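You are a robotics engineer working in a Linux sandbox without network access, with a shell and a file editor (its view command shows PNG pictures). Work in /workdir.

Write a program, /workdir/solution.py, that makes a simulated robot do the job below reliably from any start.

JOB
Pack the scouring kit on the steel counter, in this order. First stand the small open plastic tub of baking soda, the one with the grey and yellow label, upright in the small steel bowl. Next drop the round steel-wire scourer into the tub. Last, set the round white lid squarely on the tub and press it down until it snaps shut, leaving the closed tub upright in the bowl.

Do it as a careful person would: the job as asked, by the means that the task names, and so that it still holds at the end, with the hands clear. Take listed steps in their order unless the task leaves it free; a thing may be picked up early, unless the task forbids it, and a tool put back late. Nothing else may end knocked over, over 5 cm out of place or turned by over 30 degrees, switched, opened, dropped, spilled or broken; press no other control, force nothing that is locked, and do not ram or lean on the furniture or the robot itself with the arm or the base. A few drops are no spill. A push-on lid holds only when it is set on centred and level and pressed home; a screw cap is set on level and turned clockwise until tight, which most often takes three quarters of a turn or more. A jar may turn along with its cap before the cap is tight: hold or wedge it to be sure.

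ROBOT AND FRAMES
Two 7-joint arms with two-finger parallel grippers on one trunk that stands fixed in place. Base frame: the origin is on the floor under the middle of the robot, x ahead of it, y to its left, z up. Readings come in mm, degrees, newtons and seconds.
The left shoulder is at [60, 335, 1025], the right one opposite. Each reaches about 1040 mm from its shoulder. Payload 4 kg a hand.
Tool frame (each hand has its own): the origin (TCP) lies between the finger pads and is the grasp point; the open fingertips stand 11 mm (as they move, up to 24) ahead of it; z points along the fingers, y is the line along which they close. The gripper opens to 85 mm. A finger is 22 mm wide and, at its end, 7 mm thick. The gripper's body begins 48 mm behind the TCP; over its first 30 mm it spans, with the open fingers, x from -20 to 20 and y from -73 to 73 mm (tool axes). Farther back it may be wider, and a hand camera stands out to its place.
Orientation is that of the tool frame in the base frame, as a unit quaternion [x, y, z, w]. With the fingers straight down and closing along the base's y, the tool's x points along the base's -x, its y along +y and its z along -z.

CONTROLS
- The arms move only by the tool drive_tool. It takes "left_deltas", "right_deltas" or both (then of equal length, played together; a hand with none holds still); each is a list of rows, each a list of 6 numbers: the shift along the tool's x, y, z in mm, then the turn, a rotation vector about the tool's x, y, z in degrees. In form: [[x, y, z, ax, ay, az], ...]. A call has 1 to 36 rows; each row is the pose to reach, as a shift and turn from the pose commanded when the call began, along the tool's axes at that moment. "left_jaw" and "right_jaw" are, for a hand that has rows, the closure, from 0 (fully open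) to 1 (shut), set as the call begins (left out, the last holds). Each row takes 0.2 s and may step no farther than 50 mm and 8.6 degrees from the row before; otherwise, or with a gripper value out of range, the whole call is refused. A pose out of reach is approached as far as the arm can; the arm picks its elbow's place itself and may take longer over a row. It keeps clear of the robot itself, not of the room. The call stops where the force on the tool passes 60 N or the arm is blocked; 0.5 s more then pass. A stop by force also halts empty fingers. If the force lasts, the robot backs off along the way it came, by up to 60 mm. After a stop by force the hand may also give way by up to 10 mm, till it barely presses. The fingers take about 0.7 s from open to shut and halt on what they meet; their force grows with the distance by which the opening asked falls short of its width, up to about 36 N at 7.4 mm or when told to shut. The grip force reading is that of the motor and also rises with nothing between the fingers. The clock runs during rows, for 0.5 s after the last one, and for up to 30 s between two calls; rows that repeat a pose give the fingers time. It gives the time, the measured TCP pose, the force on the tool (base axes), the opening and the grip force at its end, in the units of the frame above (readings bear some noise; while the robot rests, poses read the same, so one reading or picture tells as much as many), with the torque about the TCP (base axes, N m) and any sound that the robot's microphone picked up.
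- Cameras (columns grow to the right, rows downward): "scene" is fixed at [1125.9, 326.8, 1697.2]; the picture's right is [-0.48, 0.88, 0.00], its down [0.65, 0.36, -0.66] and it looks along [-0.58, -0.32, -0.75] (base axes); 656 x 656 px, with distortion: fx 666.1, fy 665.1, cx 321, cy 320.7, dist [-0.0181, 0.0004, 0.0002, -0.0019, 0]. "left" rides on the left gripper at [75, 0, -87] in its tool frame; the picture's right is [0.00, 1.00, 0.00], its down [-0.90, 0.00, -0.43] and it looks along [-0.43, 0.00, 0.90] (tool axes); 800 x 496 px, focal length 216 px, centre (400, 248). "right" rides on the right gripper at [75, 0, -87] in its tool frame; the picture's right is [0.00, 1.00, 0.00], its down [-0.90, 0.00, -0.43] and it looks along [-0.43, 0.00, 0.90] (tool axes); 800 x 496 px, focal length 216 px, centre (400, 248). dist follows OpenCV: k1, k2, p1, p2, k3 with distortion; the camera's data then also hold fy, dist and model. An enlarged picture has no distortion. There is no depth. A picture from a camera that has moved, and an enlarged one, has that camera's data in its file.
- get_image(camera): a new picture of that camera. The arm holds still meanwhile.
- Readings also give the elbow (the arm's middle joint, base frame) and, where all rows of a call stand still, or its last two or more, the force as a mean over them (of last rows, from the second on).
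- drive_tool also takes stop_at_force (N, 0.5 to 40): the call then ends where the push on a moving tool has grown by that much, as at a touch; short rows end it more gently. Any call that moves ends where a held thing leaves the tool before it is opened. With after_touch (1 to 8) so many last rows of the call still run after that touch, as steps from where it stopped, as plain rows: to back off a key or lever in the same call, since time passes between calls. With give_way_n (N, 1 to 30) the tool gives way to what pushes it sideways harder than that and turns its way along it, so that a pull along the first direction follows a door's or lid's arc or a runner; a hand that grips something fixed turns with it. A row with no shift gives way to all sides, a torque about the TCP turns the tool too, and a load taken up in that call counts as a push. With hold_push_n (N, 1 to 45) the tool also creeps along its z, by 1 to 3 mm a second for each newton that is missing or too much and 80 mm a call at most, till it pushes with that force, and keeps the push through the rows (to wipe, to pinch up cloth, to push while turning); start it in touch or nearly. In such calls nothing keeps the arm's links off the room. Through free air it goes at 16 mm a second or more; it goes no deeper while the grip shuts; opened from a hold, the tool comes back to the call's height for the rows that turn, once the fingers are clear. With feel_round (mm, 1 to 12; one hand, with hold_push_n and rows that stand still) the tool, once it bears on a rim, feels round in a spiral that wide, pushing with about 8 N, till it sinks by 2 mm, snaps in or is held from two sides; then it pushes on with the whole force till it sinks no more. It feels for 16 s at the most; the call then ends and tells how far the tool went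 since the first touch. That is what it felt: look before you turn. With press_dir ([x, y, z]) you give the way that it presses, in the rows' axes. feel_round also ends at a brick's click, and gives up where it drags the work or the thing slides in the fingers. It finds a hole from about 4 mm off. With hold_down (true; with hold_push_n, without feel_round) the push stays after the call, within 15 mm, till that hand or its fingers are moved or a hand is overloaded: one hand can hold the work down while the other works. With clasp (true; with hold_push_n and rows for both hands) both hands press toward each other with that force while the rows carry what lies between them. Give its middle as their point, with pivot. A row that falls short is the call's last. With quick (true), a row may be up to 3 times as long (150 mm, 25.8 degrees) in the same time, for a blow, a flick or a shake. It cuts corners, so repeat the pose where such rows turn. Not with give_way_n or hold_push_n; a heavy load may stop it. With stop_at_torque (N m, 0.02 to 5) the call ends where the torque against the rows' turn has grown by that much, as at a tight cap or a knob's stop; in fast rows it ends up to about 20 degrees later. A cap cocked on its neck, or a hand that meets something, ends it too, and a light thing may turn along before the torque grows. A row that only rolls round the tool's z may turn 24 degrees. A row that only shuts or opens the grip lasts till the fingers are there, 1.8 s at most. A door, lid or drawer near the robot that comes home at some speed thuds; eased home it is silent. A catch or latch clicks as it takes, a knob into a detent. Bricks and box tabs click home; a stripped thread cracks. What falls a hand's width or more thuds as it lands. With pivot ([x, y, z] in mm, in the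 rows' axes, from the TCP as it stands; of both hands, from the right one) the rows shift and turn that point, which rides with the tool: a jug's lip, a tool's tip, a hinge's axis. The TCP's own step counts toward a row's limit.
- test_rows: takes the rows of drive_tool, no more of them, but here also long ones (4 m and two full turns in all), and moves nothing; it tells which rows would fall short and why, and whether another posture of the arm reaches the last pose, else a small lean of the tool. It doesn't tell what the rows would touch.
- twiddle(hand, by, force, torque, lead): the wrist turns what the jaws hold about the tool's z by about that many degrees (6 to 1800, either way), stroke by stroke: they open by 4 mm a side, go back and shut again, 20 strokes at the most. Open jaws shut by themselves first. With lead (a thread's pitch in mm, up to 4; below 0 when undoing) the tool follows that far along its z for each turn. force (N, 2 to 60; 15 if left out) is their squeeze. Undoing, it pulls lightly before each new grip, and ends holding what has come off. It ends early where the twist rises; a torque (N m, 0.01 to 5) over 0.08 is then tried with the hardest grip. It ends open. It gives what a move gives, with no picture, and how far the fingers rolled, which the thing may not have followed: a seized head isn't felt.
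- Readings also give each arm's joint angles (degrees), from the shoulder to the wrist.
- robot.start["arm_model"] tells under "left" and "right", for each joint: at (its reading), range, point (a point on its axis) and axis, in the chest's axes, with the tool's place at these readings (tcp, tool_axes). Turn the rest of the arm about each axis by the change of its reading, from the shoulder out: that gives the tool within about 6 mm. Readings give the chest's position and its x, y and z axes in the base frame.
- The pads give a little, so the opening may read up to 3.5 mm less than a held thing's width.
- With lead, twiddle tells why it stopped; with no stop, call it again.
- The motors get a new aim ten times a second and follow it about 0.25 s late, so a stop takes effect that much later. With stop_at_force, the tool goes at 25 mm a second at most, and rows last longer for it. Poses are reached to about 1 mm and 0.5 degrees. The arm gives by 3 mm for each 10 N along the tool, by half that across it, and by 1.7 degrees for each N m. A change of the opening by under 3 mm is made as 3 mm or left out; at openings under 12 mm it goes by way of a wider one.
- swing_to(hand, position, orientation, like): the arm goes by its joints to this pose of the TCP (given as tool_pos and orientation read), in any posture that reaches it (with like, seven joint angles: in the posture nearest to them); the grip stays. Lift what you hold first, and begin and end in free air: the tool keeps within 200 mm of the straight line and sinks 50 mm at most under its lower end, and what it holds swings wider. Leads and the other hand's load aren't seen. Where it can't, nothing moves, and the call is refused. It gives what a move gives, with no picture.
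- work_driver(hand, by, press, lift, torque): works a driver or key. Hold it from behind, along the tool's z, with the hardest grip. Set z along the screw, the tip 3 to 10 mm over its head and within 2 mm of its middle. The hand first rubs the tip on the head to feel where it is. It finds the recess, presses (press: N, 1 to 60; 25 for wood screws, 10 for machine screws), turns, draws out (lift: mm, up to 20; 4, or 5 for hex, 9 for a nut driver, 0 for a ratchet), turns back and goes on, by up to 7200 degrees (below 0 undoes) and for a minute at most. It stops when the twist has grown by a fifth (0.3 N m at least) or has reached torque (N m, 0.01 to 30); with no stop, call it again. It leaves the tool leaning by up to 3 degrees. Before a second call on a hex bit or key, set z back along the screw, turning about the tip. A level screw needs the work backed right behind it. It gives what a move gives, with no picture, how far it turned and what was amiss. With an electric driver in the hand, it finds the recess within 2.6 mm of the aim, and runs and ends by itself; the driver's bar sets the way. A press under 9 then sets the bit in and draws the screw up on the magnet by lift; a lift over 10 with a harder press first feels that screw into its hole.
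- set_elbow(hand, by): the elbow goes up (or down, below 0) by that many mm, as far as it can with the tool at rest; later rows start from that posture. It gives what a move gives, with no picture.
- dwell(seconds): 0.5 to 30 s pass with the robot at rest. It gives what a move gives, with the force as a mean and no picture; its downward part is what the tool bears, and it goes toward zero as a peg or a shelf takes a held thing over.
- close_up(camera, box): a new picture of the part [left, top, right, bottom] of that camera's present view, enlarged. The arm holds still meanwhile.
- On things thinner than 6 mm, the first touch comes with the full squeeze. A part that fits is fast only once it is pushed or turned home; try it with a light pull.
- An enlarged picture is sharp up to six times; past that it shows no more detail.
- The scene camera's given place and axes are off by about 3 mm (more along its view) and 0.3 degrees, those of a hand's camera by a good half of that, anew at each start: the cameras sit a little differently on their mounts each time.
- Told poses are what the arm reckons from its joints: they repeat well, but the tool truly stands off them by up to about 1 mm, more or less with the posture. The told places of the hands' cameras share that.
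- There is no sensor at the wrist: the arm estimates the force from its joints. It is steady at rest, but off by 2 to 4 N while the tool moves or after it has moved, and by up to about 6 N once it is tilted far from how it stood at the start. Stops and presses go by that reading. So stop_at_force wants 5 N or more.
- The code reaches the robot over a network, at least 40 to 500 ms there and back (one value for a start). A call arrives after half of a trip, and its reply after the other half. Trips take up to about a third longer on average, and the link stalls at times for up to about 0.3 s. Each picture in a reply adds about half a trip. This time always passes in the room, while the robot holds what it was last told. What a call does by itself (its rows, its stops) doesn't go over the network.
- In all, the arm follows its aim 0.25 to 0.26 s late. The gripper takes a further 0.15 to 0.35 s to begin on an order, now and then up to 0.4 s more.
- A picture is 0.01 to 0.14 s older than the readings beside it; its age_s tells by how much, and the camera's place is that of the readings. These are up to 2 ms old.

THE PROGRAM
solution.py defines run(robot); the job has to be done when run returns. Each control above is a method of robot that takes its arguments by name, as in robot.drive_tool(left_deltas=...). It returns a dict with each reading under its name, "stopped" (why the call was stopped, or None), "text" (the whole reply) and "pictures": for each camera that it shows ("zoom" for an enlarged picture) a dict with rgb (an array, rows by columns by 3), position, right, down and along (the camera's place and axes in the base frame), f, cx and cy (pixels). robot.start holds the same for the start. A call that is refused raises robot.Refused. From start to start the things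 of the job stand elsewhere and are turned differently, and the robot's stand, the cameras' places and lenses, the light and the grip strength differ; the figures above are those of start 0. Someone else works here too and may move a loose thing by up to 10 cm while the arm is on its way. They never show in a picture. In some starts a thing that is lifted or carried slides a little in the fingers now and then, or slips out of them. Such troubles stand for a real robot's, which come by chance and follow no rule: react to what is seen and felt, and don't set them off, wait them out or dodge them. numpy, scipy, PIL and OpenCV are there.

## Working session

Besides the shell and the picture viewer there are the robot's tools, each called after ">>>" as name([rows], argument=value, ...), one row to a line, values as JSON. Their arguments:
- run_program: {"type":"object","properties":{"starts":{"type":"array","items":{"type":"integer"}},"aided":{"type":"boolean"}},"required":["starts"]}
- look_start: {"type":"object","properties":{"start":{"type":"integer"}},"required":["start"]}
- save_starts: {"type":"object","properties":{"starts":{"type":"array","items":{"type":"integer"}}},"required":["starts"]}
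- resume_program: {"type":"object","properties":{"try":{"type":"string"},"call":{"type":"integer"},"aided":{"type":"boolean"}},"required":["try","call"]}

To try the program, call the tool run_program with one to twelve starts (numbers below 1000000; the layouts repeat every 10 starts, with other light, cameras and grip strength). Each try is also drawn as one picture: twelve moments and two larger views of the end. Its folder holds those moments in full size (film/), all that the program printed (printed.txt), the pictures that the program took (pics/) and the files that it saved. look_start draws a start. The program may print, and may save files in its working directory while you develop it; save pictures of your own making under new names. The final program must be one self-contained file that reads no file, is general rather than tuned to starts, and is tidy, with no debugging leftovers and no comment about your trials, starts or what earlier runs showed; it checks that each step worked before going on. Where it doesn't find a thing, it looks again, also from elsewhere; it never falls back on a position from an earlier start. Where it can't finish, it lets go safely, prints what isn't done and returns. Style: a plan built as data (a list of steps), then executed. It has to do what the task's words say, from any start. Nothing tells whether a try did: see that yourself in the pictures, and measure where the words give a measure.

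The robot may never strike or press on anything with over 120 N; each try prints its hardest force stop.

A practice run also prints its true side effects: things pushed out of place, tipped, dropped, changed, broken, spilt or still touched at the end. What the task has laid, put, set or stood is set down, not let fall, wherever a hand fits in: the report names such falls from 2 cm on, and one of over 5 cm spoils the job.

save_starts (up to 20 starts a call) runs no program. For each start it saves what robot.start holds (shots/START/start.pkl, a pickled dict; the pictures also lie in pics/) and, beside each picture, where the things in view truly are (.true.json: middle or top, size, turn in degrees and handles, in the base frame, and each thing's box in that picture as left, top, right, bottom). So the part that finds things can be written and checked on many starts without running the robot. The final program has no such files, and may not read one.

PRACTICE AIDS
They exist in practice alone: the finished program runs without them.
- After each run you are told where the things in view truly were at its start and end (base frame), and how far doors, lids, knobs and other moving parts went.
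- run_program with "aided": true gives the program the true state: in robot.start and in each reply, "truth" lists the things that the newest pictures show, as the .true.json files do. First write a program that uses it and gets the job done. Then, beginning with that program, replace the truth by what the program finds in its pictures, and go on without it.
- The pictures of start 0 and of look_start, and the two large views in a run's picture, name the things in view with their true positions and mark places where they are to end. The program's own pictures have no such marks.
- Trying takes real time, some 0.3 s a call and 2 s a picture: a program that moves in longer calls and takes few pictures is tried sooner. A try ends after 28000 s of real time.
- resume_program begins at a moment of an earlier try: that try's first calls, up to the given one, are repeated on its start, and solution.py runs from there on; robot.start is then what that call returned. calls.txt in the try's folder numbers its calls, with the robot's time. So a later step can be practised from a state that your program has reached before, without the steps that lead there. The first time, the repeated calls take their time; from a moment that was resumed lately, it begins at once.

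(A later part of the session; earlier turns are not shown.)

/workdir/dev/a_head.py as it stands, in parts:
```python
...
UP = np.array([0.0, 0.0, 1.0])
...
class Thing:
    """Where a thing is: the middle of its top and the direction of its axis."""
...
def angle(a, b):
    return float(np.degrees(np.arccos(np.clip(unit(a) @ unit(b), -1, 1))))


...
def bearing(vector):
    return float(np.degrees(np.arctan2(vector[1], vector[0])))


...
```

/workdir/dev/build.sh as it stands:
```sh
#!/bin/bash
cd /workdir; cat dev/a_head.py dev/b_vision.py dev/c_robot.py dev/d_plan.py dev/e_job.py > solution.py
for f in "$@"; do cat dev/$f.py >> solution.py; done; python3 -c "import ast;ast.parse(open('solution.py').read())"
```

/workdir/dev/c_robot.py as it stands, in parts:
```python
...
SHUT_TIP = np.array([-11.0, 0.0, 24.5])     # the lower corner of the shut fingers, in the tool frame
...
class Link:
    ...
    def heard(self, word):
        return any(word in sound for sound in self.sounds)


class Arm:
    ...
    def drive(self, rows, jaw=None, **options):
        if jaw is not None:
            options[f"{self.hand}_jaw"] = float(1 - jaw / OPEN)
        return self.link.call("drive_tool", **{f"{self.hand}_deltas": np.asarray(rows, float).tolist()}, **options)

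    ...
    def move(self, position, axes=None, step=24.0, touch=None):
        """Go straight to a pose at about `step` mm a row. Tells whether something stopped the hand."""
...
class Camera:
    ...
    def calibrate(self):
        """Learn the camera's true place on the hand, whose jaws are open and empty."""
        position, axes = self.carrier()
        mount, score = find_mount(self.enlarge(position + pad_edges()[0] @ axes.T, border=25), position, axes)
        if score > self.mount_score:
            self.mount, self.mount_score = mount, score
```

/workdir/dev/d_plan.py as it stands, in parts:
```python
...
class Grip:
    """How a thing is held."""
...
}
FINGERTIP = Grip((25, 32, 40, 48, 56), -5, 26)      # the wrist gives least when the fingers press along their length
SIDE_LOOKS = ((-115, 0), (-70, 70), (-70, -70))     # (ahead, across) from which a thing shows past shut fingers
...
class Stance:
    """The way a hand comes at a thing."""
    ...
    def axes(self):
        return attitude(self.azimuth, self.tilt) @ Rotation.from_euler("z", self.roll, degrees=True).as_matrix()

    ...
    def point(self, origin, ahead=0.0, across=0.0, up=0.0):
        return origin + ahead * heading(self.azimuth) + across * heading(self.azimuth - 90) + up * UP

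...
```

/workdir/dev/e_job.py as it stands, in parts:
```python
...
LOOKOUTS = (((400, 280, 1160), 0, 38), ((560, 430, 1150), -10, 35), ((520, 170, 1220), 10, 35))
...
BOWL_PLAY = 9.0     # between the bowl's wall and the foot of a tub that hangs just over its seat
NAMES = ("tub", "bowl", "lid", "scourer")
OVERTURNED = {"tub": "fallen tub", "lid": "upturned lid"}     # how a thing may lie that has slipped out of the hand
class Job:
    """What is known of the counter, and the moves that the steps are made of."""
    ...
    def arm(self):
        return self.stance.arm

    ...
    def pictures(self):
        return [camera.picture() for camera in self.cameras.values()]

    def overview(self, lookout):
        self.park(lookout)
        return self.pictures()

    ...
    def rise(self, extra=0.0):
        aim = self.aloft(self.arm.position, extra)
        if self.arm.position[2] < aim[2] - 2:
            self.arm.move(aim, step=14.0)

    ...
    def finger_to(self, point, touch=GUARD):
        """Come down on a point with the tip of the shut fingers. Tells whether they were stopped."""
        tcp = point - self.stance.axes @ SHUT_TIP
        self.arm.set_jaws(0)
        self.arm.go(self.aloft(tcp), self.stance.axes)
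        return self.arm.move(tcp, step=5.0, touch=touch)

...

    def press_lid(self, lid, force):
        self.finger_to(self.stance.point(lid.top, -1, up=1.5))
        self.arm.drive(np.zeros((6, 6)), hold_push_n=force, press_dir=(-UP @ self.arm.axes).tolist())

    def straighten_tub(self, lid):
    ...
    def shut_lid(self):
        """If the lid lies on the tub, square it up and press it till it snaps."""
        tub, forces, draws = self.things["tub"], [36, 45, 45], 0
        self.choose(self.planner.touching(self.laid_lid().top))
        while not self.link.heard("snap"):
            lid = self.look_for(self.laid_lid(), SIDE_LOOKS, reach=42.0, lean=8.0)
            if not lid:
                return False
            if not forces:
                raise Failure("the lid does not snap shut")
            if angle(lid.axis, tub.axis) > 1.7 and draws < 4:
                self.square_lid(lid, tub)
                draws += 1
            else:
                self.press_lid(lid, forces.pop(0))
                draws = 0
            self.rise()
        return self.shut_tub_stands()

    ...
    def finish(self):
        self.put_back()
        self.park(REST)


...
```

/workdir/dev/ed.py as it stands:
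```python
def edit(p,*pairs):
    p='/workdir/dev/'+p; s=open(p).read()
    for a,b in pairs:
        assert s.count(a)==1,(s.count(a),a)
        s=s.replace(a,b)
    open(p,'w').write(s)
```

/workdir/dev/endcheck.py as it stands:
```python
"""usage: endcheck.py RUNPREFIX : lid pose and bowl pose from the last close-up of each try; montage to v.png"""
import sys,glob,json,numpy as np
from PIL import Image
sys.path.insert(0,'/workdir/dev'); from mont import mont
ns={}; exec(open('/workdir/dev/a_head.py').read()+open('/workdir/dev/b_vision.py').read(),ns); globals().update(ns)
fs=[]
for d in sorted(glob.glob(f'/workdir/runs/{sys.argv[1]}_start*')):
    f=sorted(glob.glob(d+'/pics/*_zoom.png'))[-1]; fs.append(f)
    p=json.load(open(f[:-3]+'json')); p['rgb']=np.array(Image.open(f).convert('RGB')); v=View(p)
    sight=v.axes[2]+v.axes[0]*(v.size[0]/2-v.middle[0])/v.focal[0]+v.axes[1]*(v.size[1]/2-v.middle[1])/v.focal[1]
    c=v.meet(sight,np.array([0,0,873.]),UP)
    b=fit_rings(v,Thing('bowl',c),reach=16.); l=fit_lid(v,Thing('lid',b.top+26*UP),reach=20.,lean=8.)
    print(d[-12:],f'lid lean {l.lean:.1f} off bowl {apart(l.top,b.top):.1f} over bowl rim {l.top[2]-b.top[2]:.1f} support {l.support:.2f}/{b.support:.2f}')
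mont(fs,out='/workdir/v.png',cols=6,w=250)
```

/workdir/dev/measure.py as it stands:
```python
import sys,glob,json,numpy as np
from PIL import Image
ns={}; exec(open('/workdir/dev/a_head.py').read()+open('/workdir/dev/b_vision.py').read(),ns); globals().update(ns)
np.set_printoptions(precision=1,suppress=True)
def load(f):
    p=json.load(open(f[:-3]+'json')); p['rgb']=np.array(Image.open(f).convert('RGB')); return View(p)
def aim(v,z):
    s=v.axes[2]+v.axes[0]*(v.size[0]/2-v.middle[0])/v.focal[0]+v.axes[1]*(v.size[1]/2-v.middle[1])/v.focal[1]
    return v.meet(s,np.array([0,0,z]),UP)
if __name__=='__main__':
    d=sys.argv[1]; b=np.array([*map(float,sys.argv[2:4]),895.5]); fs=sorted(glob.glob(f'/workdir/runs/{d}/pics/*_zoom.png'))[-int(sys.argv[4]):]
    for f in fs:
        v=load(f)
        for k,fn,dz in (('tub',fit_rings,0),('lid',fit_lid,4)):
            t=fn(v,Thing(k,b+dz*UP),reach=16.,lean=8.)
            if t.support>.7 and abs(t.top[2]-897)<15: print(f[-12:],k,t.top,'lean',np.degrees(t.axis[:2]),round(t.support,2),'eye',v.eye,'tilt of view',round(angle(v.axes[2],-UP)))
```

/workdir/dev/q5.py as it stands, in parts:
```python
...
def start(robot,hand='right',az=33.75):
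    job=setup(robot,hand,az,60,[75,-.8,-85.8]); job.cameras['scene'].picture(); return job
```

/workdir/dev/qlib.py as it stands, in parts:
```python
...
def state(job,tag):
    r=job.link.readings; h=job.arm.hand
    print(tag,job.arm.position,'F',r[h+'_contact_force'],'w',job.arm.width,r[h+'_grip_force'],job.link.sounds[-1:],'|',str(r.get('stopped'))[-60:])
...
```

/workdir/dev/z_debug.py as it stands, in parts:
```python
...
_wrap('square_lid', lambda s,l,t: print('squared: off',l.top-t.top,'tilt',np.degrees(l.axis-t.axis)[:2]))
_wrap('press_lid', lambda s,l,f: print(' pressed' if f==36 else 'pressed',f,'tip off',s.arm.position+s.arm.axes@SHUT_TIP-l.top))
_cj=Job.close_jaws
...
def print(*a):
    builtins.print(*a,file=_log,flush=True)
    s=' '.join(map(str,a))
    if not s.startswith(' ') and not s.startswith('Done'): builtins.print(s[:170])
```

```bash
cd /workdir; cp solution.py dev/solution_116.py; python3 dev/endcheck.py 116; python3 dev/measure.py 116_start129 922 161 14; tail -42 runs/116_start129/calls.txt | awk '{printf "%s:%s:%s ", $1,$2,substr($4,1,2)}'
```

```text
116_start124 lid lean 0.6 off bowl 1.4 over bowl rim 24.4 support 1.00/1.00
116_start125 lid lean 1.0 off bowl 1.4 over bowl rim 24.5 support 1.00/0.97
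116_start126 lid lean 2.2 off bowl 3.3 over bowl rim 24.0 support 1.00/1.00
116_start127 lid lean 0.3 off bowl 1.2 over bowl rim 24.2 support 1.00/1.00
116_start128 lid lean 0.4 off bowl 1.0 over bowl rim 24.3 support 1.00/1.00
116_start129 lid lean 0.1 off bowl 1.6 over bowl rim 25.7 support 1.00/0.68
116_start130 lid lean 0.8 off bowl 1.6 over bowl rim 24.0 support 1.00/1.00
116_start131 lid lean 1.2 off bowl 1.7 over bowl rim 24.1 support 1.00/1.00
116_start132 lid lean 0.6 off bowl 1.0 over bowl rim 23.8 support 1.00/1.00
116_start133 lid lean 1.2 off bowl 2.2 over bowl rim 24.5 support 1.00/1.00
116_start134 lid lean 0.4 off bowl 1.0 over bowl rim 24.7 support 1.00/1.00
116_start135 lid lean 0.8 off bowl 0.6 over bowl rim 24.5 support 1.00/0.97
103_zoom.png tub [918.8 161.4 900. ] lean [-0.3  0.5] 1.15 eye [ 803.7  183.9 1083. ] tilt of view 16
105_zoom.png tub [918.7 161.4 899.8] lean [-0.3  0.4] 1.15 eye [ 804.1  184.  1083. ] tilt of view 16
114_zoom.png tub [921.9 159.8 896. ] lean [-0.8  0.5] 1.15 eye [ 826.5   97.6 1075.3] tilt of view 35
148_zoom.png lid [920.2 161.1 902.8] lean [-0.8  0.5] 1.0 eye [ 808.8  182.5 1083.7] tilt of view 15
157_zoom.png lid [920.8 161.  902.8] lean [-0.4  0. ] 1.0 eye [ 809.2  183.6 1084. ] tilt of view 15
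166_zoom.png lid [920.4 160.9 902.9] lean [-0.3  0.1] 1.0 eye [ 808.9  182.6 1083.9] tilt of view 15
175_zoom.png lid [921.  160.6 903.1] lean [-0.1 -0.1] 1.0 eye [ 808.7  183.4 1084.5] tilt of view 15
106:169.0:cl 107:171.4:dr 108:171.5:cl 109:171.7:cl 110:174.2:dr 111:175.5:dr 112:176.5:dr 113:178.5:dr 114:179.9:dr 115:180.7:dr 116:181.7:dr 117:183.2:dr 118:187.5:sw 119:187.6:te 120:193.2:dr 121:193.3:cl 122:194.3:dr 123:195.3:dr 124:196.9:dr 125:199.3:dr 126:201.6:dr 127:203.0:dr 128:204.7:dr 129:204.8:cl 130:205.7:dr 131:206.8:dr 132:208.4:dr 133:210.8:dr 134:213.1:dr 135:214.5:dr 136:216.1:dr 137:216.2:cl 138:217.2:dr 139:218.2:dr 140:219.8:dr 141:222.2:dr 142:224.6:dr 143:226.0:dr 144:227.8:dr 145:227.9:cl 146:229.6:dr 147:233.0:sw 
```

View /workdir/v.png

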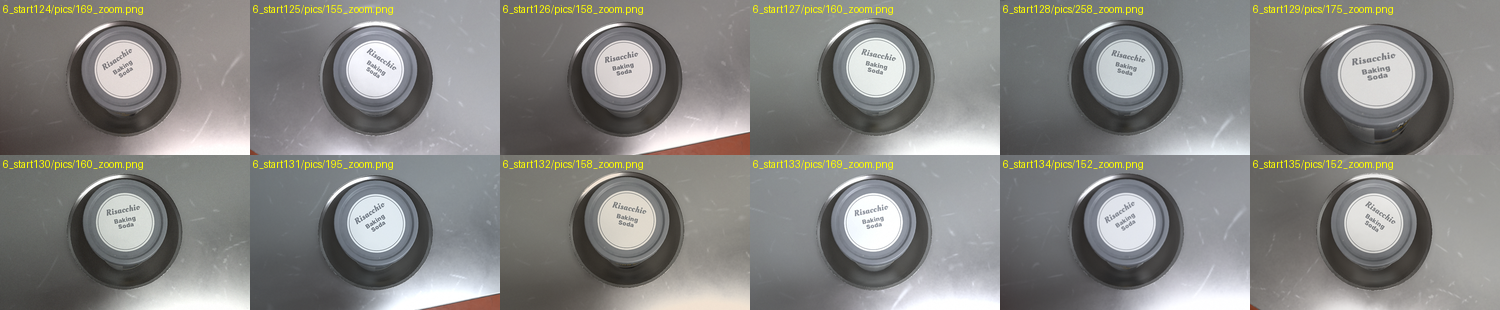

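```bash
cd /workdir/dev; cat > q23.py <<'E'
def run(robot):
    job=Job(robot); arm=job.arms[0]; job.ground=804.
    ax=arm.axes; job.stance=Stance(arm,bearing(ax[:,2]),angle(ax[:,2],-UP)); print('stance',job.stance.azimuth,job.stance.tilt,robot.start['left_joint angles'] if 'left_joint angles' in robot.start else [k for k in robot.start])
    tip=lambda: arm.position+arm.axes@SHUT_TIP
    state(job,'start'); print('tip',tip()); z0=arm.position
    for f,n in ((36,6),(45,6),(45,20)):
        r=arm.drive(np.zeros((n,6)),hold_push_n=f,press_dir=(-UP@arm.axes).tolist()); state(job,f'press {f} {n}'); print('tip',tip(),'tilt',angle(arm.axes[:,2],-UP)); builtins.print(r['text'][:420].replace('\n',' '))
        if job.link.heard('snap'): break
        arm.move(z0+10*UP); arm.move(z0); 
    job.rise(); job.pictures(); print(T('lid'),T('tub'))
E
./build.sh z_debug qlib q23
```

```text
(no output)
```

>>> resume_program(try="116_start129", call=125, aided=true)

```text
start 129: the program ran to its end; ended at 216 s after 11 calls; force stops 0; side effects: none; picture: runs/117_start129/film.png
truly, at the start (base frame, mm): baking soda tub middle [731.0, -91.0, 847.0], turned -61.0 degrees; small steel bowl middle [928.0, 161.0, 839.0], turned 102.0 degrees; steel scourer middle [853.0, -106.0, 822.0], turned -32.0 degrees
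truly, at the end (base frame, mm): baking soda tub middle [922.0, 161.0, 853.0], turned -37.0 degrees; small steel bowl middle [922.0, 161.0, 839.0], turned 102.0 degrees; lid middle [921.0, 161.0, 895.0], turned -90.0 degrees
stance -11.223951935441109 39.957594604856006 [11.5, 60.1, 1.7, 42.8, -2.5, 37.1, 1.5]
start [913.4 162.  926. ] F [1.2, 1.1, 1.7] w 0.0 23.7 [] | None
tip [920.6 160.6 900.2]
press 36 6 [918.1 161.2 925.1] F [1.9, 1.3, 3.9] w 0.0 23.2 [] |  arm was blocked; the commanded pose is now the measured one
tip [926.3 159.6 899.6] tilt 42.39843980763977
t: 201.6 left_tool_pos: [918.1, 161.2, 925.1] left_orientation: [0.928, -0.092, 0.36, 0.035] left_contact_force: [1.9, 1.3, 3.9] left_mean force: [-2.14, 0.81, 15.91] left_wrist_torque: [-0.25, 0.32, -0.23] left_grip_width: 0.0 left_grip_force: 23.2 left_joint angles: [11.4, 59.6, 1.4, 45.8, -2.5, 32.2, 1.8] left_elbow: [417.1, 262.9, 1237.0] right_tool_pos: [330.0, -440.3, 1199.8] right_orientation: [0.976, 0.001, 0
press 45 6 [918.2 160.3 925.2] F [0.0, 0.9, 2.7] w 0.0 22.8 [] |  arm was blocked; the commanded pose is now the measured one
tip [927.5 158.5 900.1] tilt 44.76968531426311
t: 205.8 left_tool_pos: [918.2, 160.3, 925.2] left_orientation: [0.92, -0.092, 0.379, 0.037] left_contact_force: [0.0, 0.9, 2.7] left_mean force: [-2.22, 1.64, 15.61] left_wrist_torque: [-0.09, -0.02, -0.19] left_grip_width: 0.0 left_grip_force: 22.8 left_joint angles: [11.5, 58.4, 1.2, 50.2, -2.4, 26.5, 1.8] left_elbow: [412.2, 263.9, 1245.1] right_tool_pos: [330.1, -440.3, 1199.7] right_orientation: [0.976, 0.001, 
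press 45 20 [923.8 160.2 924. ] F [2.3, 2.0, 2.3] w 0.0 23.3 ['snap'] |  arm was blocked; the commanded pose is now the measured one
tip [935.2 157.9 899.8] tilt 49.77566618019087
t: 213.3 left_tool_pos: [923.8, 160.2, 924.0] left_orientation: [0.903, -0.09, 0.419, 0.041] left_contact_force: [2.3, 2.0, 2.3] left_mean force: [-3.71, 1.56, 32.97] left_wrist_torque: [-0.19, 0.23, -0.36] left_grip_width: 0.0 left_grip_force: 23.3 left_joint angles: [11.2, 57.7, 0.7, 55.9, -2.3, 16.6, 2.2] left_elbow: [410.0, 265.9, 1249.1] right_tool_pos: [330.1, -440.3, 1199.8] right_orientation: [0.976, 0.001, 0
([921.0, 161.0, 895.0], 2) ([922.0, 161.0, 853.0], 2)
```

```bash
cd /workdir/dev
cat > q24.py <<'E'
def run(robot):
    job=Job(robot); arm=job.arms[0]; job.ground=804.
    ax=arm.axes; az=bearing(ax[:,2]); tip=lambda: arm.position+arm.axes@SHUT_TIP; t0=tip()
    for tilt in (40,36,33):
        job.stance=Stance(arm,az,tilt); A=job.stance.axes
        arm.move(arm.position+12*UP); arm.move(t0+8*UP-A@SHUT_TIP,A); arm.move(t0-A@SHUT_TIP,A); arm.move(t0-A@SHUT_TIP,A)
        print('tilt',tilt,'tip',tip(),round(angle(arm.axes[:,2],-UP),1),job.link.readings['left_joint angles'],job.link.readings['left_contact_force'])
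        out=[]
        for k in range(9):
            d=-3*UP@A; r=arm.drive([[*d/2,0,0,0],[*d,0,0,0],[*d,0,0,0]])
            out.append(f"{r['left_contact_force'][2]:.0f}/{tip()[0]-t0[0]:.0f}{'S' if r.get('heard') else ''}{'!' if r['stopped'] else ''}")
            if r['stopped']: break
        print('force/slide',*out)
    job.rise(); job.pictures(); print(T('lid'),T('tub'))
E
./build.sh z_debug qlib q24; cd ..; grep -h "^pressed" runs/0[3-9]*/log.txt runs/1*/log.txt 2>/dev/null | wc -l; grep -h "snap" runs/04[69]_*/log.txt | grep stop | sed 's/.*F //' | cut -c1-70
```

```text
8
[-8.0, 0.6, 29.3] w 0.0 17.1 None snap
[-7.0, 1.8, 25.3] w 0.0 27.8 None snap
[-6.3, 2.3, 26.6] w 0.0 28.9 None snap
[-8.3, 0.8, 30.1] w 0.0 16.4 None snap
[-6.6, -1.9, 28.3] w 0.0 15.5 None snap
[-6.8, 2.4, 30.9] w 0.0 33.9 None snap
[-6.0, 2.3, 29.6] w 0.0 12.5 None snap
[-8.4, -0.3, 30.1] w 0.0 11.2 None snap
[1.1, 2.2, 0.9] w 0.0 19.8 the arm was blocked; the commanded pose is 
[-8.0, -1.0, 28.3] w 0.0 30.6 None snap
[-10.5, 4.8, 36.6] w 0.0 23.0 None snap
[-6.9, 0.9, 30.8] w 0.0 16.8 None snap
[-5.0, 3.2, 28.1] w 0.0 23.9 None snap
[-9.9, 0.0, 26.5] w 0.0 27.4 None snap
[-7.7, 2.3, 27.4] w 0.0 28.3 None snap
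[-8.2, 2.7, 29.9] w 0.0 12.2 None snap
[-8.2, 1.8, 31.6] w 0.0 11.2 None snap
[-4.8, 1.1, 31.6] w 0.0 19.4 None snap
[-9.7, 1.6, 28.2] w 0.0 29.2 None snap
[-8.1, -2.2, 30.5] w 0.0 25.3 None snap
[-7.5, 1.9, 30.4] w 0.0 15.1 None snap
[-7.7, 2.3, 30.3] w 0.0 33.8 None snap
```

>>> resume_program(try="116_start129", call=125, aided=true)

```text
start 129: the program ran to its end; ended at 245 s after 43 calls; force stops 0; side effects: none; picture: runs/118_start129/film.png
truly, at the start (base frame, mm): baking soda tub middle [731.0, -91.0, 847.0], turned -61.0 degrees; small steel bowl middle [928.0, 161.0, 839.0], turned 102.0 degrees; steel scourer middle [853.0, -106.0, 822.0], turned -32.0 degrees
truly, at the end (base frame, mm): baking soda tub middle [923.0, 161.0, 853.0], turned -38.0 degrees; small steel bowl middle [923.0, 161.0, 839.0], turned 102.0 degrees; lid middle [924.0, 160.0, 896.0], turned -90.0 degrees
tilt 40 tip [920.4 160.4 900.7] 40.1 [11.9, 60.0, 2.2, 43.0, -2.4, 37.0, 0.8] [1.9, 0.7, 1.8]
force/slide 4/0 6/1 9/1 11/1 14/1 16/2 17/2 19/3 21/3
tilt 36 tip [920.6 160.4 899.4] 35.8 [11.6, 63.9, 2.1, 32.2, -2.4, 48.2, 1.0] [3.3, -0.3, 4.5]
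force/slide 6/1 8/1 11/1 13/1 15/2 17/2 19/2 22/2 24/3
tilt 33 tip [921.  160.3 899.1] 33.0 [11.4, 68.1, 2.3, 21.3, -2.5, 57.6, 0.9] [3.1, -0.4, 6.8]
force/slide 8/0 10/0 14/1 16/1 18/1 20/1 22/2 24/2 4/2!
([924.0, 160.0, 896.0], 1) ([923.0, 161.0, 853.0], 1)
```

```bash
cd /workdir/dev; python3 - <<'E'
from ed import edit
edit('d_plan.py',('FINGERTIP = Grip((25, 32, 40, 48, 56), -5, 26)      # the wrist gives least when the fingers press along their length',
 'FINGERTIP = Grip((25, 31, 36, 42, 48, 56), -5, 26)  # the wrist gives least when the fingers press along their length'))
edit('e_job.py',('''    def press_lid(self, lid, force):
        self.finger_to(self.stance.point(lid.top, -1, up=1.5))
        self.arm.drive(np.zeros((6, 6)), hold_push_n=force, press_dir=(-UP @ self.arm.axes).tolist())
''','''    def press_lid(self, lid, force, rows):
        """Press just short of the middle: the more the fingers lean, the farther they slide as the wrist gives."""
        self.finger_to(self.stance.point(lid.top, (20 - self.stance.tilt) / 5, up=1.5))
        self.arm.drive(np.zeros((rows, 6)), hold_push_n=force, press_dir=(-UP @ self.arm.axes).tolist())
'''),
('''        tub, forces, draws = self.things["tub"], [36, 45, 45], 0''','''        tub, presses, draws = self.things["tub"], list(PRESSES), 0'''),
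('''            if not forces:''','''            if not presses:'''),
('''self.press_lid(lid, forces.pop(0))''','''self.press_lid(lid, *presses.pop(0))'''),
('''NAMES = (''','''PRESSES = ((36, 9), (45, 16), (45, 28), (45, 36))     # force (N), and the rows that it has to build up in
NAMES = ('''))
edit('z_debug.py',("lambda s,l,f: print(","lambda s,l,f,n: print("))
E
cat > q25.py <<'E'
def run(robot):
    job=Job(robot); job.ground=804.; job.stance=Stance(job.arms[1],33.75,60)
    for v in job.overview(LOOKOUTS[0]): pass
    job.cameras['left'].calibrate(); job.cameras['right'].calibrate()
    job.things={'bowl':Thing('bowl',np.array([922,161,873.2])),'tub':Thing('tub',np.array([921.5,161,895.5]))}
    try: print('shut',job.shut_lid())
    except Failure as f: print('FAILED',f)
    job.finish()
E
./build.sh z_debug qlib q25
```

```text
(no output)
```

>>> resume_program(try="116_start129", call=117, aided=true)

```text
start 129: the program ran to its end; ended at 223 s after 26 calls; force stops 0; side effects: none; picture: runs/119_start129/film.png
truly, at the start (base frame, mm): baking soda tub middle [731.0, -91.0, 847.0], turned -61.0 degrees; small steel bowl middle [928.0, 161.0, 839.0], turned 102.0 degrees; steel scourer middle [853.0, -106.0, 822.0], turned -32.0 degrees
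truly, at the end (base frame, mm): baking soda tub middle [922.0, 161.0, 853.0], turned -38.0 degrees; small steel bowl middle [923.0, 161.0, 839.0], turned 102.0 degrees
shut True
END snap True ('tub', [922.0, 161.0, 853.0], 1) ('bowl', [923.0, 161.0, 839.0], 0) ('lid', [922.0, 161.0, 895.0], 1)
```

```bash
cd /workdir; grep -v "see \|mount" runs/119_start129/log.txt | cut -c1-200; dev/build.sh; awk 'length>120{print FILENAME": "FNR": "length}' solution.py
```

```text
 [10] route left [-11.2  36.    0. ] [-11.2  36.    0. ] cost 3.7 ground 804.0
   [18] stop [915.0, 161.9, 924.3] F [0.5, 0.1, 1.7] w 0.0 21.5 the arm was blocked; the commanded pose is now the measured one snap
 pressed 36 tip off [ 1.1 -0.5 -4.8]
shut True
END snap True ('tub', [922.0, 161.0, 853.0], 1) ('bowl', [923.0, 161.0, 839.0], 0) ('lid', [922.0, 161.0, 895.0], 1)
```

>>> run_program(starts=[139,149,136,137,138,140,141,142,143,144,145,159], aided=false)

```text
start 139: the program ran to its end; ended at 269 s after 167 calls; force stops 0; side effects: none; picture: runs/120_start139/film.png
truly, at the start (base frame, mm): baking soda tub middle [731.0, -91.0, 847.0], turned -61.0 degrees; small steel bowl middle [928.0, 161.0, 839.0], turned 102.0 degrees; steel scourer middle [853.0, -106.0, 822.0], turned -32.0 degrees; lid middle [639.0, 250.0, 809.0], turned -90.0 degrees
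truly, at the end (base frame, mm): baking soda tub middle [921.0, 161.0, 853.0], turned -37.0 degrees; small steel bowl middle [922.0, 161.0, 839.0], turned 103.0 degrees; steel scourer middle [918.0, 162.0, 850.0]
Done: stand the tub in the bowl.
Trying again to drop the scourer into the tub: the scourer is not where it was.
Done: drop the scourer into the tub.
Done: snap the lid onto the tub.

start 149: the program ran to its end; ended at 248 s after 136 calls; force stops 0; side effects: none; picture: runs/120_start149/film.png
truly, at the start (base frame, mm): baking soda tub middle [731.0, -91.0, 847.0], turned -61.0 degrees; small steel bowl middle [928.0, 161.0, 839.0], turned 102.0 degrees; steel scourer middle [853.0, -106.0, 822.0], turned -32.0 degrees; lid middle [639.0, 250.0, 809.0], turned -90.0 degrees
truly, at the end (base frame, mm): baking soda tub middle [920.0, 164.0, 853.0], turned -38.0 degrees; small steel bowl middle [920.0, 164.0, 839.0], turned 103.0 degrees; steel scourer middle [920.0, 164.0, 870.0]
Done: stand the tub in the bowl.
Done: drop the scourer into the tub.
Done: snap the lid onto the tub.

start 136: the program ran to its end; ended at 281 s after 154 calls; force stops 0; side effects: none; picture: runs/120_start136/film.png
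truly, at the start (base frame, mm): baking soda tub middle [968.0, -35.0, 847.0], turned -25.0 degrees; small steel bowl middle [771.0, 132.0, 839.0], turned -29.0 degrees; steel scourer middle [814.0, -54.0, 822.0], turned 29.0 degrees
truly, at the end (base frame, mm): baking soda tub middle [771.0, 132.0, 853.0], turned -2.0 degrees; small steel bowl middle [771.0, 132.0, 839.0], turned -28.0 degrees; steel scourer middle [770.0, 132.0, 856.0]
Done: stand the tub in the bowl.
Trying again to drop the scourer into the tub: the scourer is not where it was.
Done: drop the scourer into the tub.
Done: snap the lid onto the tub.

start 137: the program ran to its end; ended at 221 s after 133 calls; force stops 0; side effects: none; picture: runs/120_start137/film.png
truly, at the start (base frame, mm): baking soda tub middle [827.0, -165.0, 847.0], turned 49.0 degrees; small steel bowl middle [798.0, 170.0, 839.0], turned -80.0 degrees; steel scourer middle [741.0, -327.0, 822.0], turned -34.0 degrees; lid middle [624.0, 300.0, 809.0], turned -90.0 degrees
truly, at the end (base frame, mm): baking soda tub middle [791.0, 171.0, 853.0], turned 72.0 degrees; small steel bowl middle [791.0, 171.0, 839.0], turned -81.0 degrees; steel scourer middle [792.0, 172.0, 849.0]
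Done: stand the tub in the bowl.
Done: drop the scourer into the tub.
Done: snap the lid onto the tub.

start 138: the program ran to its end; ended at 219 s after 133 calls; force stops 0; side effects: none; picture: runs/120_start138/film.png
truly, at the start (base frame, mm): baking soda tub middle [712.0, -172.0, 847.0], turned 130.0 degrees; small steel bowl middle [762.0, 263.0, 839.0], turned -17.0 degrees; steel scourer middle [421.0, -304.0, 822.0], turned 135.0 degrees; lid middle [518.0, 250.0, 809.0], turned -90.0 degrees
truly, at the end (base frame, mm): baking soda tub middle [757.0, 264.0, 853.0], turned 152.0 degrees; small steel bowl middle [757.0, 264.0, 839.0], turned -17.0 degrees; steel scourer middle [759.0, 263.0, 849.0]
Done: stand the tub in the bowl.
Done: drop the scourer into the tub.
Done: snap the lid onto the tub.

start 140: the program ran to its end; ended at 218 s after 137 calls; force stops 0; side effects: none; picture: runs/120_start140/film.png
truly, at the start (base frame, mm): baking soda tub middle [787.0, -154.0, 847.0], turned -60.0 degrees; small steel bowl middle [851.0, 103.0, 839.0], turned -41.0 degrees; steel scourer middle [667.0, -2.0, 822.0], turned 145.0 degrees
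truly, at the end (base frame, mm): baking soda tub middle [849.0, 101.0, 853.0], turned -40.0 degrees; small steel bowl middle [850.0, 101.0, 839.0], turned -42.0 degrees; steel scourer middle [846.0, 101.0, 851.0]
Done: stand the tub in the bowl.
Done: drop the scourer into the tub.
Done: snap the lid onto the tub.

start 141: the program ran to its end; ended at 248 s after 150 calls; force stops 0; side effects: none; picture: runs/120_start141/film.png
truly, at the start (base frame, mm): baking soda tub middle [802.0, -23.0, 847.0], turned -35.0 degrees; small steel bowl middle [534.0, 158.0, 839.0], turned -38.0 degrees; steel scourer middle [649.0, -311.0, 822.0], turned 45.0 degrees; lid middle [600.0, 334.0, 809.0], turned -90.0 degrees
truly, at the end (base frame, mm): baking soda tub middle [530.0, 155.0, 853.0], turned -35.0 degrees; small steel bowl middle [530.0, 155.0, 839.0], turned -38.0 degrees; steel scourer middle [531.0, 156.0, 851.0]
Done: stand the tub in the bowl.
Trying again to drop the scourer into the tub: the scourer is not where it was.
Done: drop the scourer into the tub.
Done: snap the lid onto the tub.

start 142: the program ran to its end; ended at 226 s after 145 calls; force stops 0; side effects: none; picture: runs/120_start142/film.png
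truly, at the start (base frame, mm): baking soda tub middle [797.0, -9.0, 847.0], turned -98.0 degrees; small steel bowl middle [808.0, 171.0, 839.0], turned 39.0 degrees; steel scourer middle [540.0, -329.0, 822.0], turned 13.0 degrees
truly, at the end (base frame, mm): baking soda tub middle [803.0, 171.0, 853.0], turned -98.0 degrees; small steel bowl middle [803.0, 171.0, 839.0], turned 38.0 degrees; steel scourer middle [803.0, 171.0, 854.0]
Done: stand the tub in the bowl.
Done: drop the scourer into the tub.
Done: snap the lid onto the tub.

start 143: the program ran to its end; ended at 234 s after 133 calls; force stops 0; side effects: none; picture: runs/120_start143/film.png
truly, at the start (base frame, mm): baking soda tub middle [654.0, -219.0, 847.0], turned -14.0 degrees; small steel bowl middle [810.0, 90.0, 839.0], turned -25.0 degrees; steel scourer middle [670.0, -90.0, 822.0], turned 31.0 degrees; lid middle [513.0, 200.0, 809.0], turned -90.0 degrees
truly, at the end (base frame, mm): baking soda tub middle [804.0, 91.0, 853.0], turned 8.0 degrees; small steel bowl middle [804.0, 91.0, 839.0], turned -25.0 degrees; steel scourer middle [803.0, 90.0, 848.0]
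Done: stand the tub in the bowl.
Done: drop the scourer into the tub.
Done: snap the lid onto the tub.

start 144: the program ran to its end; ended at 193 s after 132 calls; force stops 0; side effects: none; picture: runs/120_start144/film.png
truly, at the start (base frame, mm): baking soda tub middle [693.0, 85.0, 847.0], turned -143.0 degrees; small steel bowl middle [865.0, 295.0, 839.0], turned -118.0 degrees; steel scourer middle [824.0, -186.0, 822.0], turned -128.0 degrees
truly, at the end (base frame, mm): baking soda tub middle [862.0, 295.0, 853.0], turned -142.0 degrees; small steel bowl middle [862.0, 295.0, 839.0], turned -118.0 degrees; steel scourer middle [862.0, 296.0, 870.0]
Done: stand the tub in the bowl.
Done: drop the scourer into the tub.
Done: snap the lid onto the tub.

start 145: the program ran to its end; ended at 923 s after 565 calls; force stops 0; side effects: none; picture: runs/120_start145/film.png
truly, at the start (base frame, mm): baking soda tub middle [620.0, 0.0, 847.0], turned -171.0 degrees; small steel bowl middle [763.0, -36.0, 839.0], turned -91.0 degrees; steel scourer middle [762.0, -475.0, 822.0], turned 82.0 degrees
truly, at the end (base frame, mm): baking soda tub middle [752.0, -49.0, 853.0], turned -167.0 degrees; small steel bowl middle [752.0, -49.0, 839.0], turned -84.0 degrees; steel scourer middle [752.0, -50.0, 865.0]
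Done: stand the tub in the bowl.
Done: drop the scourer into the tub.
Trying again to snap the lid onto the tub: the lid slipped out of the fingers.
Tipping the lid off the bowl.
Setting the upturned lid right.
Trying again to snap the lid onto the tub: the lid is not where it was.
Setting the upturned lid right.
Setting the upturned lid right.
Setting the upturned lid right.
Setting the upturned lid right.
Setting the upturned lid right.
Setting the upturned lid right.
Trying again to snap the lid onto the tub: the lid slipped out of the fingers.
Done: snap the lid onto the tub.

start 159: the program ran to its end; ended at 263 s after 152 calls; force stops 0; side effects: none; picture: runs/120_start159/film.png
truly, at the start (base frame, mm): baking soda tub middle [731.0, -91.0, 847.0], turned -61.0 degrees; small steel bowl middle [928.0, 161.0, 839.0], turned 102.0 degrees; steel scourer middle [853.0, -106.0, 822.0], turned -32.0 degrees
truly, at the end (base frame, mm): baking soda tub middle [922.0, 162.0, 853.0], turned -37.0 degrees; small steel bowl middle [922.0, 162.0, 839.0], turned 103.0 degrees; steel scourer middle [924.0, 162.0, 852.0]
Done: stand the tub in the bowl.
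Trying again to drop the scourer into the tub: the scourer is not where it was.
Done: drop the scourer into the tub.
Done: snap the lid onto the tub.
```

```bash
cd /workdir && cp solution.py dev/solution_120.py && python3 dev/endcheck.py 120 && wc solution.py
```

```text
120_start136 lid lean 1.6 off bowl 1.8 over bowl rim 24.8 support 1.00/1.00
120_start137 lid lean 0.7 off bowl 0.5 over bowl rim 24.2 support 1.00/1.00
120_start138 lid lean 0.6 off bowl 1.7 over bowl rim 24.2 support 1.00/1.00
120_start139 lid lean 1.1 off bowl 0.2 over bowl rim 24.6 support 1.00/0.96
120_start140 lid lean 2.7 off bowl 1.5 over bowl rim 24.4 support 1.00/1.00
120_start141 lid lean 1.0 off bowl 1.8 over bowl rim 24.6 support 1.00/1.00
120_start142 lid lean 0.4 off bowl 1.1 over bowl rim 24.6 support 1.00/1.00
120_start143 lid lean 0.3 off bowl 1.3 over bowl rim 24.2 support 1.00/1.00
120_start144 lid lean 0.2 off bowl 1.1 over bowl rim 24.5 support 1.00/1.00
120_start145 lid lean 0.7 off bowl 1.4 over bowl rim 24.4 support 1.00/1.00
120_start149 lid lean 0.6 off bowl 1.7 over bowl rim 25.1 support 1.00/0.91
120_start159 lid lean 0.7 off bowl 4.1 over bowl rim 17.9 support 1.00/0.66
 1473  7938 67978 solution.py
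```

View /workdir/v.png

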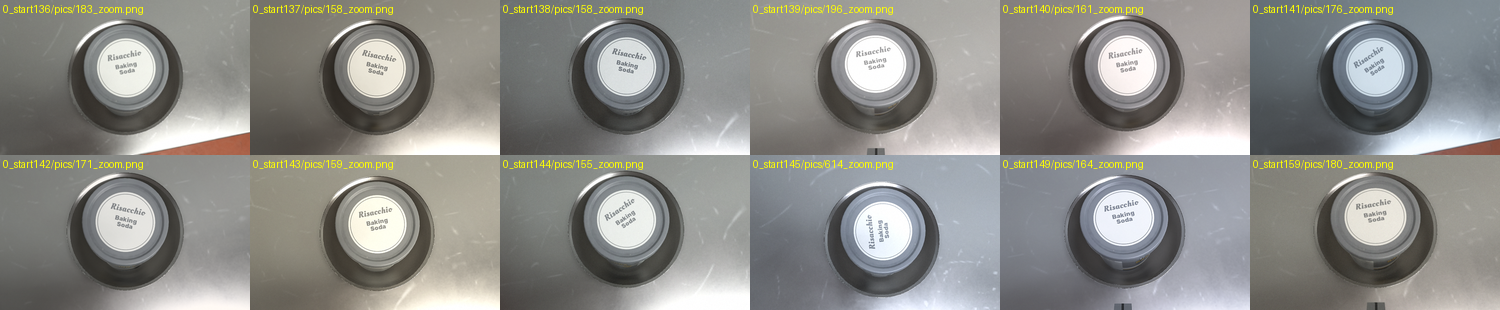

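```bash
cd /workdir && cat dev/endcheck.py; ls runs/120_start159 runs/120_start159/pics | head -80; cat runs/120_start159/printed.txt
```

```text
"""usage: endcheck.py RUNPREFIX : lid pose and bowl pose from the last close-up of each try; montage to v.png"""
import sys,glob,json,numpy as np
from PIL import Image
sys.path.insert(0,'/workdir/dev'); from mont import mont
ns={}; exec(open('/workdir/dev/a_head.py').read()+open('/workdir/dev/b_vision.py').read(),ns); globals().update(ns)
fs=[]
for d in sorted(glob.glob(f'/workdir/runs/{sys.argv[1]}_start*')):
    f=sorted(glob.glob(d+'/pics/*_zoom.png'))[-1]; fs.append(f)
    p=json.load(open(f[:-3]+'json')); p['rgb']=np.array(Image.open(f).convert('RGB')); v=View(p)
    sight=v.axes[2]+v.axes[0]*(v.size[0]/2-v.middle[0])/v.focal[0]+v.axes[1]*(v.size[1]/2-v.middle[1])/v.focal[1]
    c=v.meet(sight,np.array([0,0,873.]),UP)
    b=fit_rings(v,Thing('bowl',c),reach=16.); l=fit_lid(v,Thing('lid',b.top+26*UP),reach=20.,lean=8.)
    print(d[-12:],f'lid lean {l.lean:.1f} off bowl {apart(l.top,b.top):.1f} over bowl rim {l.top[2]-b.top[2]:.1f} support {l.support:.2f}/{b.support:.2f}')
mont(fs,out='/workdir/v.png',cols=6,w=250)
runs/120_start159:
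calls.txt
film
film.png
pics
printed.txt
solution.py

runs/120_start159/pics:
000_left.json
000_left.png
000_right.json
000_right.png
000_scene.json
000_scene.png
005_left.json
005_left.png
006_right.json
006_right.png
007_scene.json
007_scene.png
008_zoom.json
008_zoom.png
009_zoom.json
009_zoom.png
010_zoom.json
010_zoom.png
012_zoom.json
012_zoom.png
013_zoom.json
013_zoom.png
014_zoom.json
014_zoom.png
023_zoom.json
023_zoom.png
025_zoom.json
025_zoom.png
029_zoom.json
029_zoom.png
032_zoom.json
032_zoom.png
034_zoom.json
034_zoom.png
040_zoom.json
040_zoom.png
043_zoom.json
043_zoom.png
046_zoom.json
046_zoom.png
047_zoom.json
047_zoom.png
060_zoom.json
060_zoom.png
062_zoom.json
062_zoom.png
067_zoom.json
067_zoom.png
070_zoom.json
070_zoom.png
074_zoom.json
074_zoom.png
081_left.json
081_left.png
082_right.json
082_right.png
083_scene.json
083_scene.png
084_zoom.json
084_zoom.png
093_zoom.json
093_zoom.png
095_zoom.json
095_zoom.png
099_zoom.json
099_zoom.png
101_zoom.json
101_zoom.png
106_zoom.json
106_zoom.png
109_zoom.json
Done: stand the tub in the bowl.
Trying again to drop the scourer into the tub: the scourer is not where it was.
Done: drop the scourer into the tub.
Done: snap the lid onto the tub.
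```

```bash
cd /workdir && for s in 159 149 137; do echo == $s; tail -n 22 runs/120_start$s/calls.txt | cut -c1-260; done; ls runs/120_start159/film
```

```text
== 159
131 224.9 s drive_tool
132 227.0 s drive_tool
133 228.4 s drive_tool
134 229.3 s drive_tool
135 230.3 s drive_tool
136 231.8 s drive_tool
137 236.3 s swing_to
138 236.4 s test_rows
139 242.1 s drive_tool
140 242.2 s close_up
141 243.2 s drive_tool
142 244.3 s drive_tool
143 246.0 s drive_tool
144 248.5 s drive_tool
145 251.4 s drive_tool
146 252.9 s drive_tool
147 255.3 s drive_tool
148 255.5 s close_up
149 256.5 s drive_tool
150 256.6 s close_up
151 259.0 s drive_tool
152 262.5 s swing_to
== 149
115 209.0 s drive_tool
116 210.7 s drive_tool
117 215.2 s swing_to
118 215.6 s test_rows
119 221.4 s drive_tool
120 221.7 s close_up
121 222.9 s drive_tool
122 223.3 s close_up
123 224.6 s drive_tool
124 225.8 s drive_tool
125 227.6 s drive_tool
126 230.2 s drive_tool
127 233.2 s drive_tool
128 234.3 s drive_tool
129 236.3 s drive_tool
130 237.9 s drive_tool
131 239.7 s drive_tool
132 240.0 s close_up
133 241.4 s drive_tool
134 241.8 s close_up
135 243.7 s drive_tool
136 247.4 s swing_to
== 137
112 184.9 s drive_tool
113 187.0 s drive_tool
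114 188.4 s drive_tool
115 189.2 s drive_tool
116 190.3 s drive_tool
117 191.9 s drive_tool
118 196.7 s swing_to
119 196.8 s test_rows
120 201.7 s drive_tool
121 201.8 s close_up
122 203.8 s drive_tool
123 204.8 s drive_tool
124 206.7 s drive_tool
125 209.1 s drive_tool
126 212.0 s drive_tool
127 213.5 s drive_tool
128 215.3 s drive_tool
129 215.4 s close_up
130 216.4 s drive_tool
131 216.5 s close_up
132 218.1 s drive_tool
133 221.1 s swing_to
00_0s.png
01_18s.png
02_39s.png
03_56s.png
04_75s.png
05_94s.png
06_114s.png
07_130s.png
08_157s.png
09_191s.png
10_225s.png
11_263s.png
```

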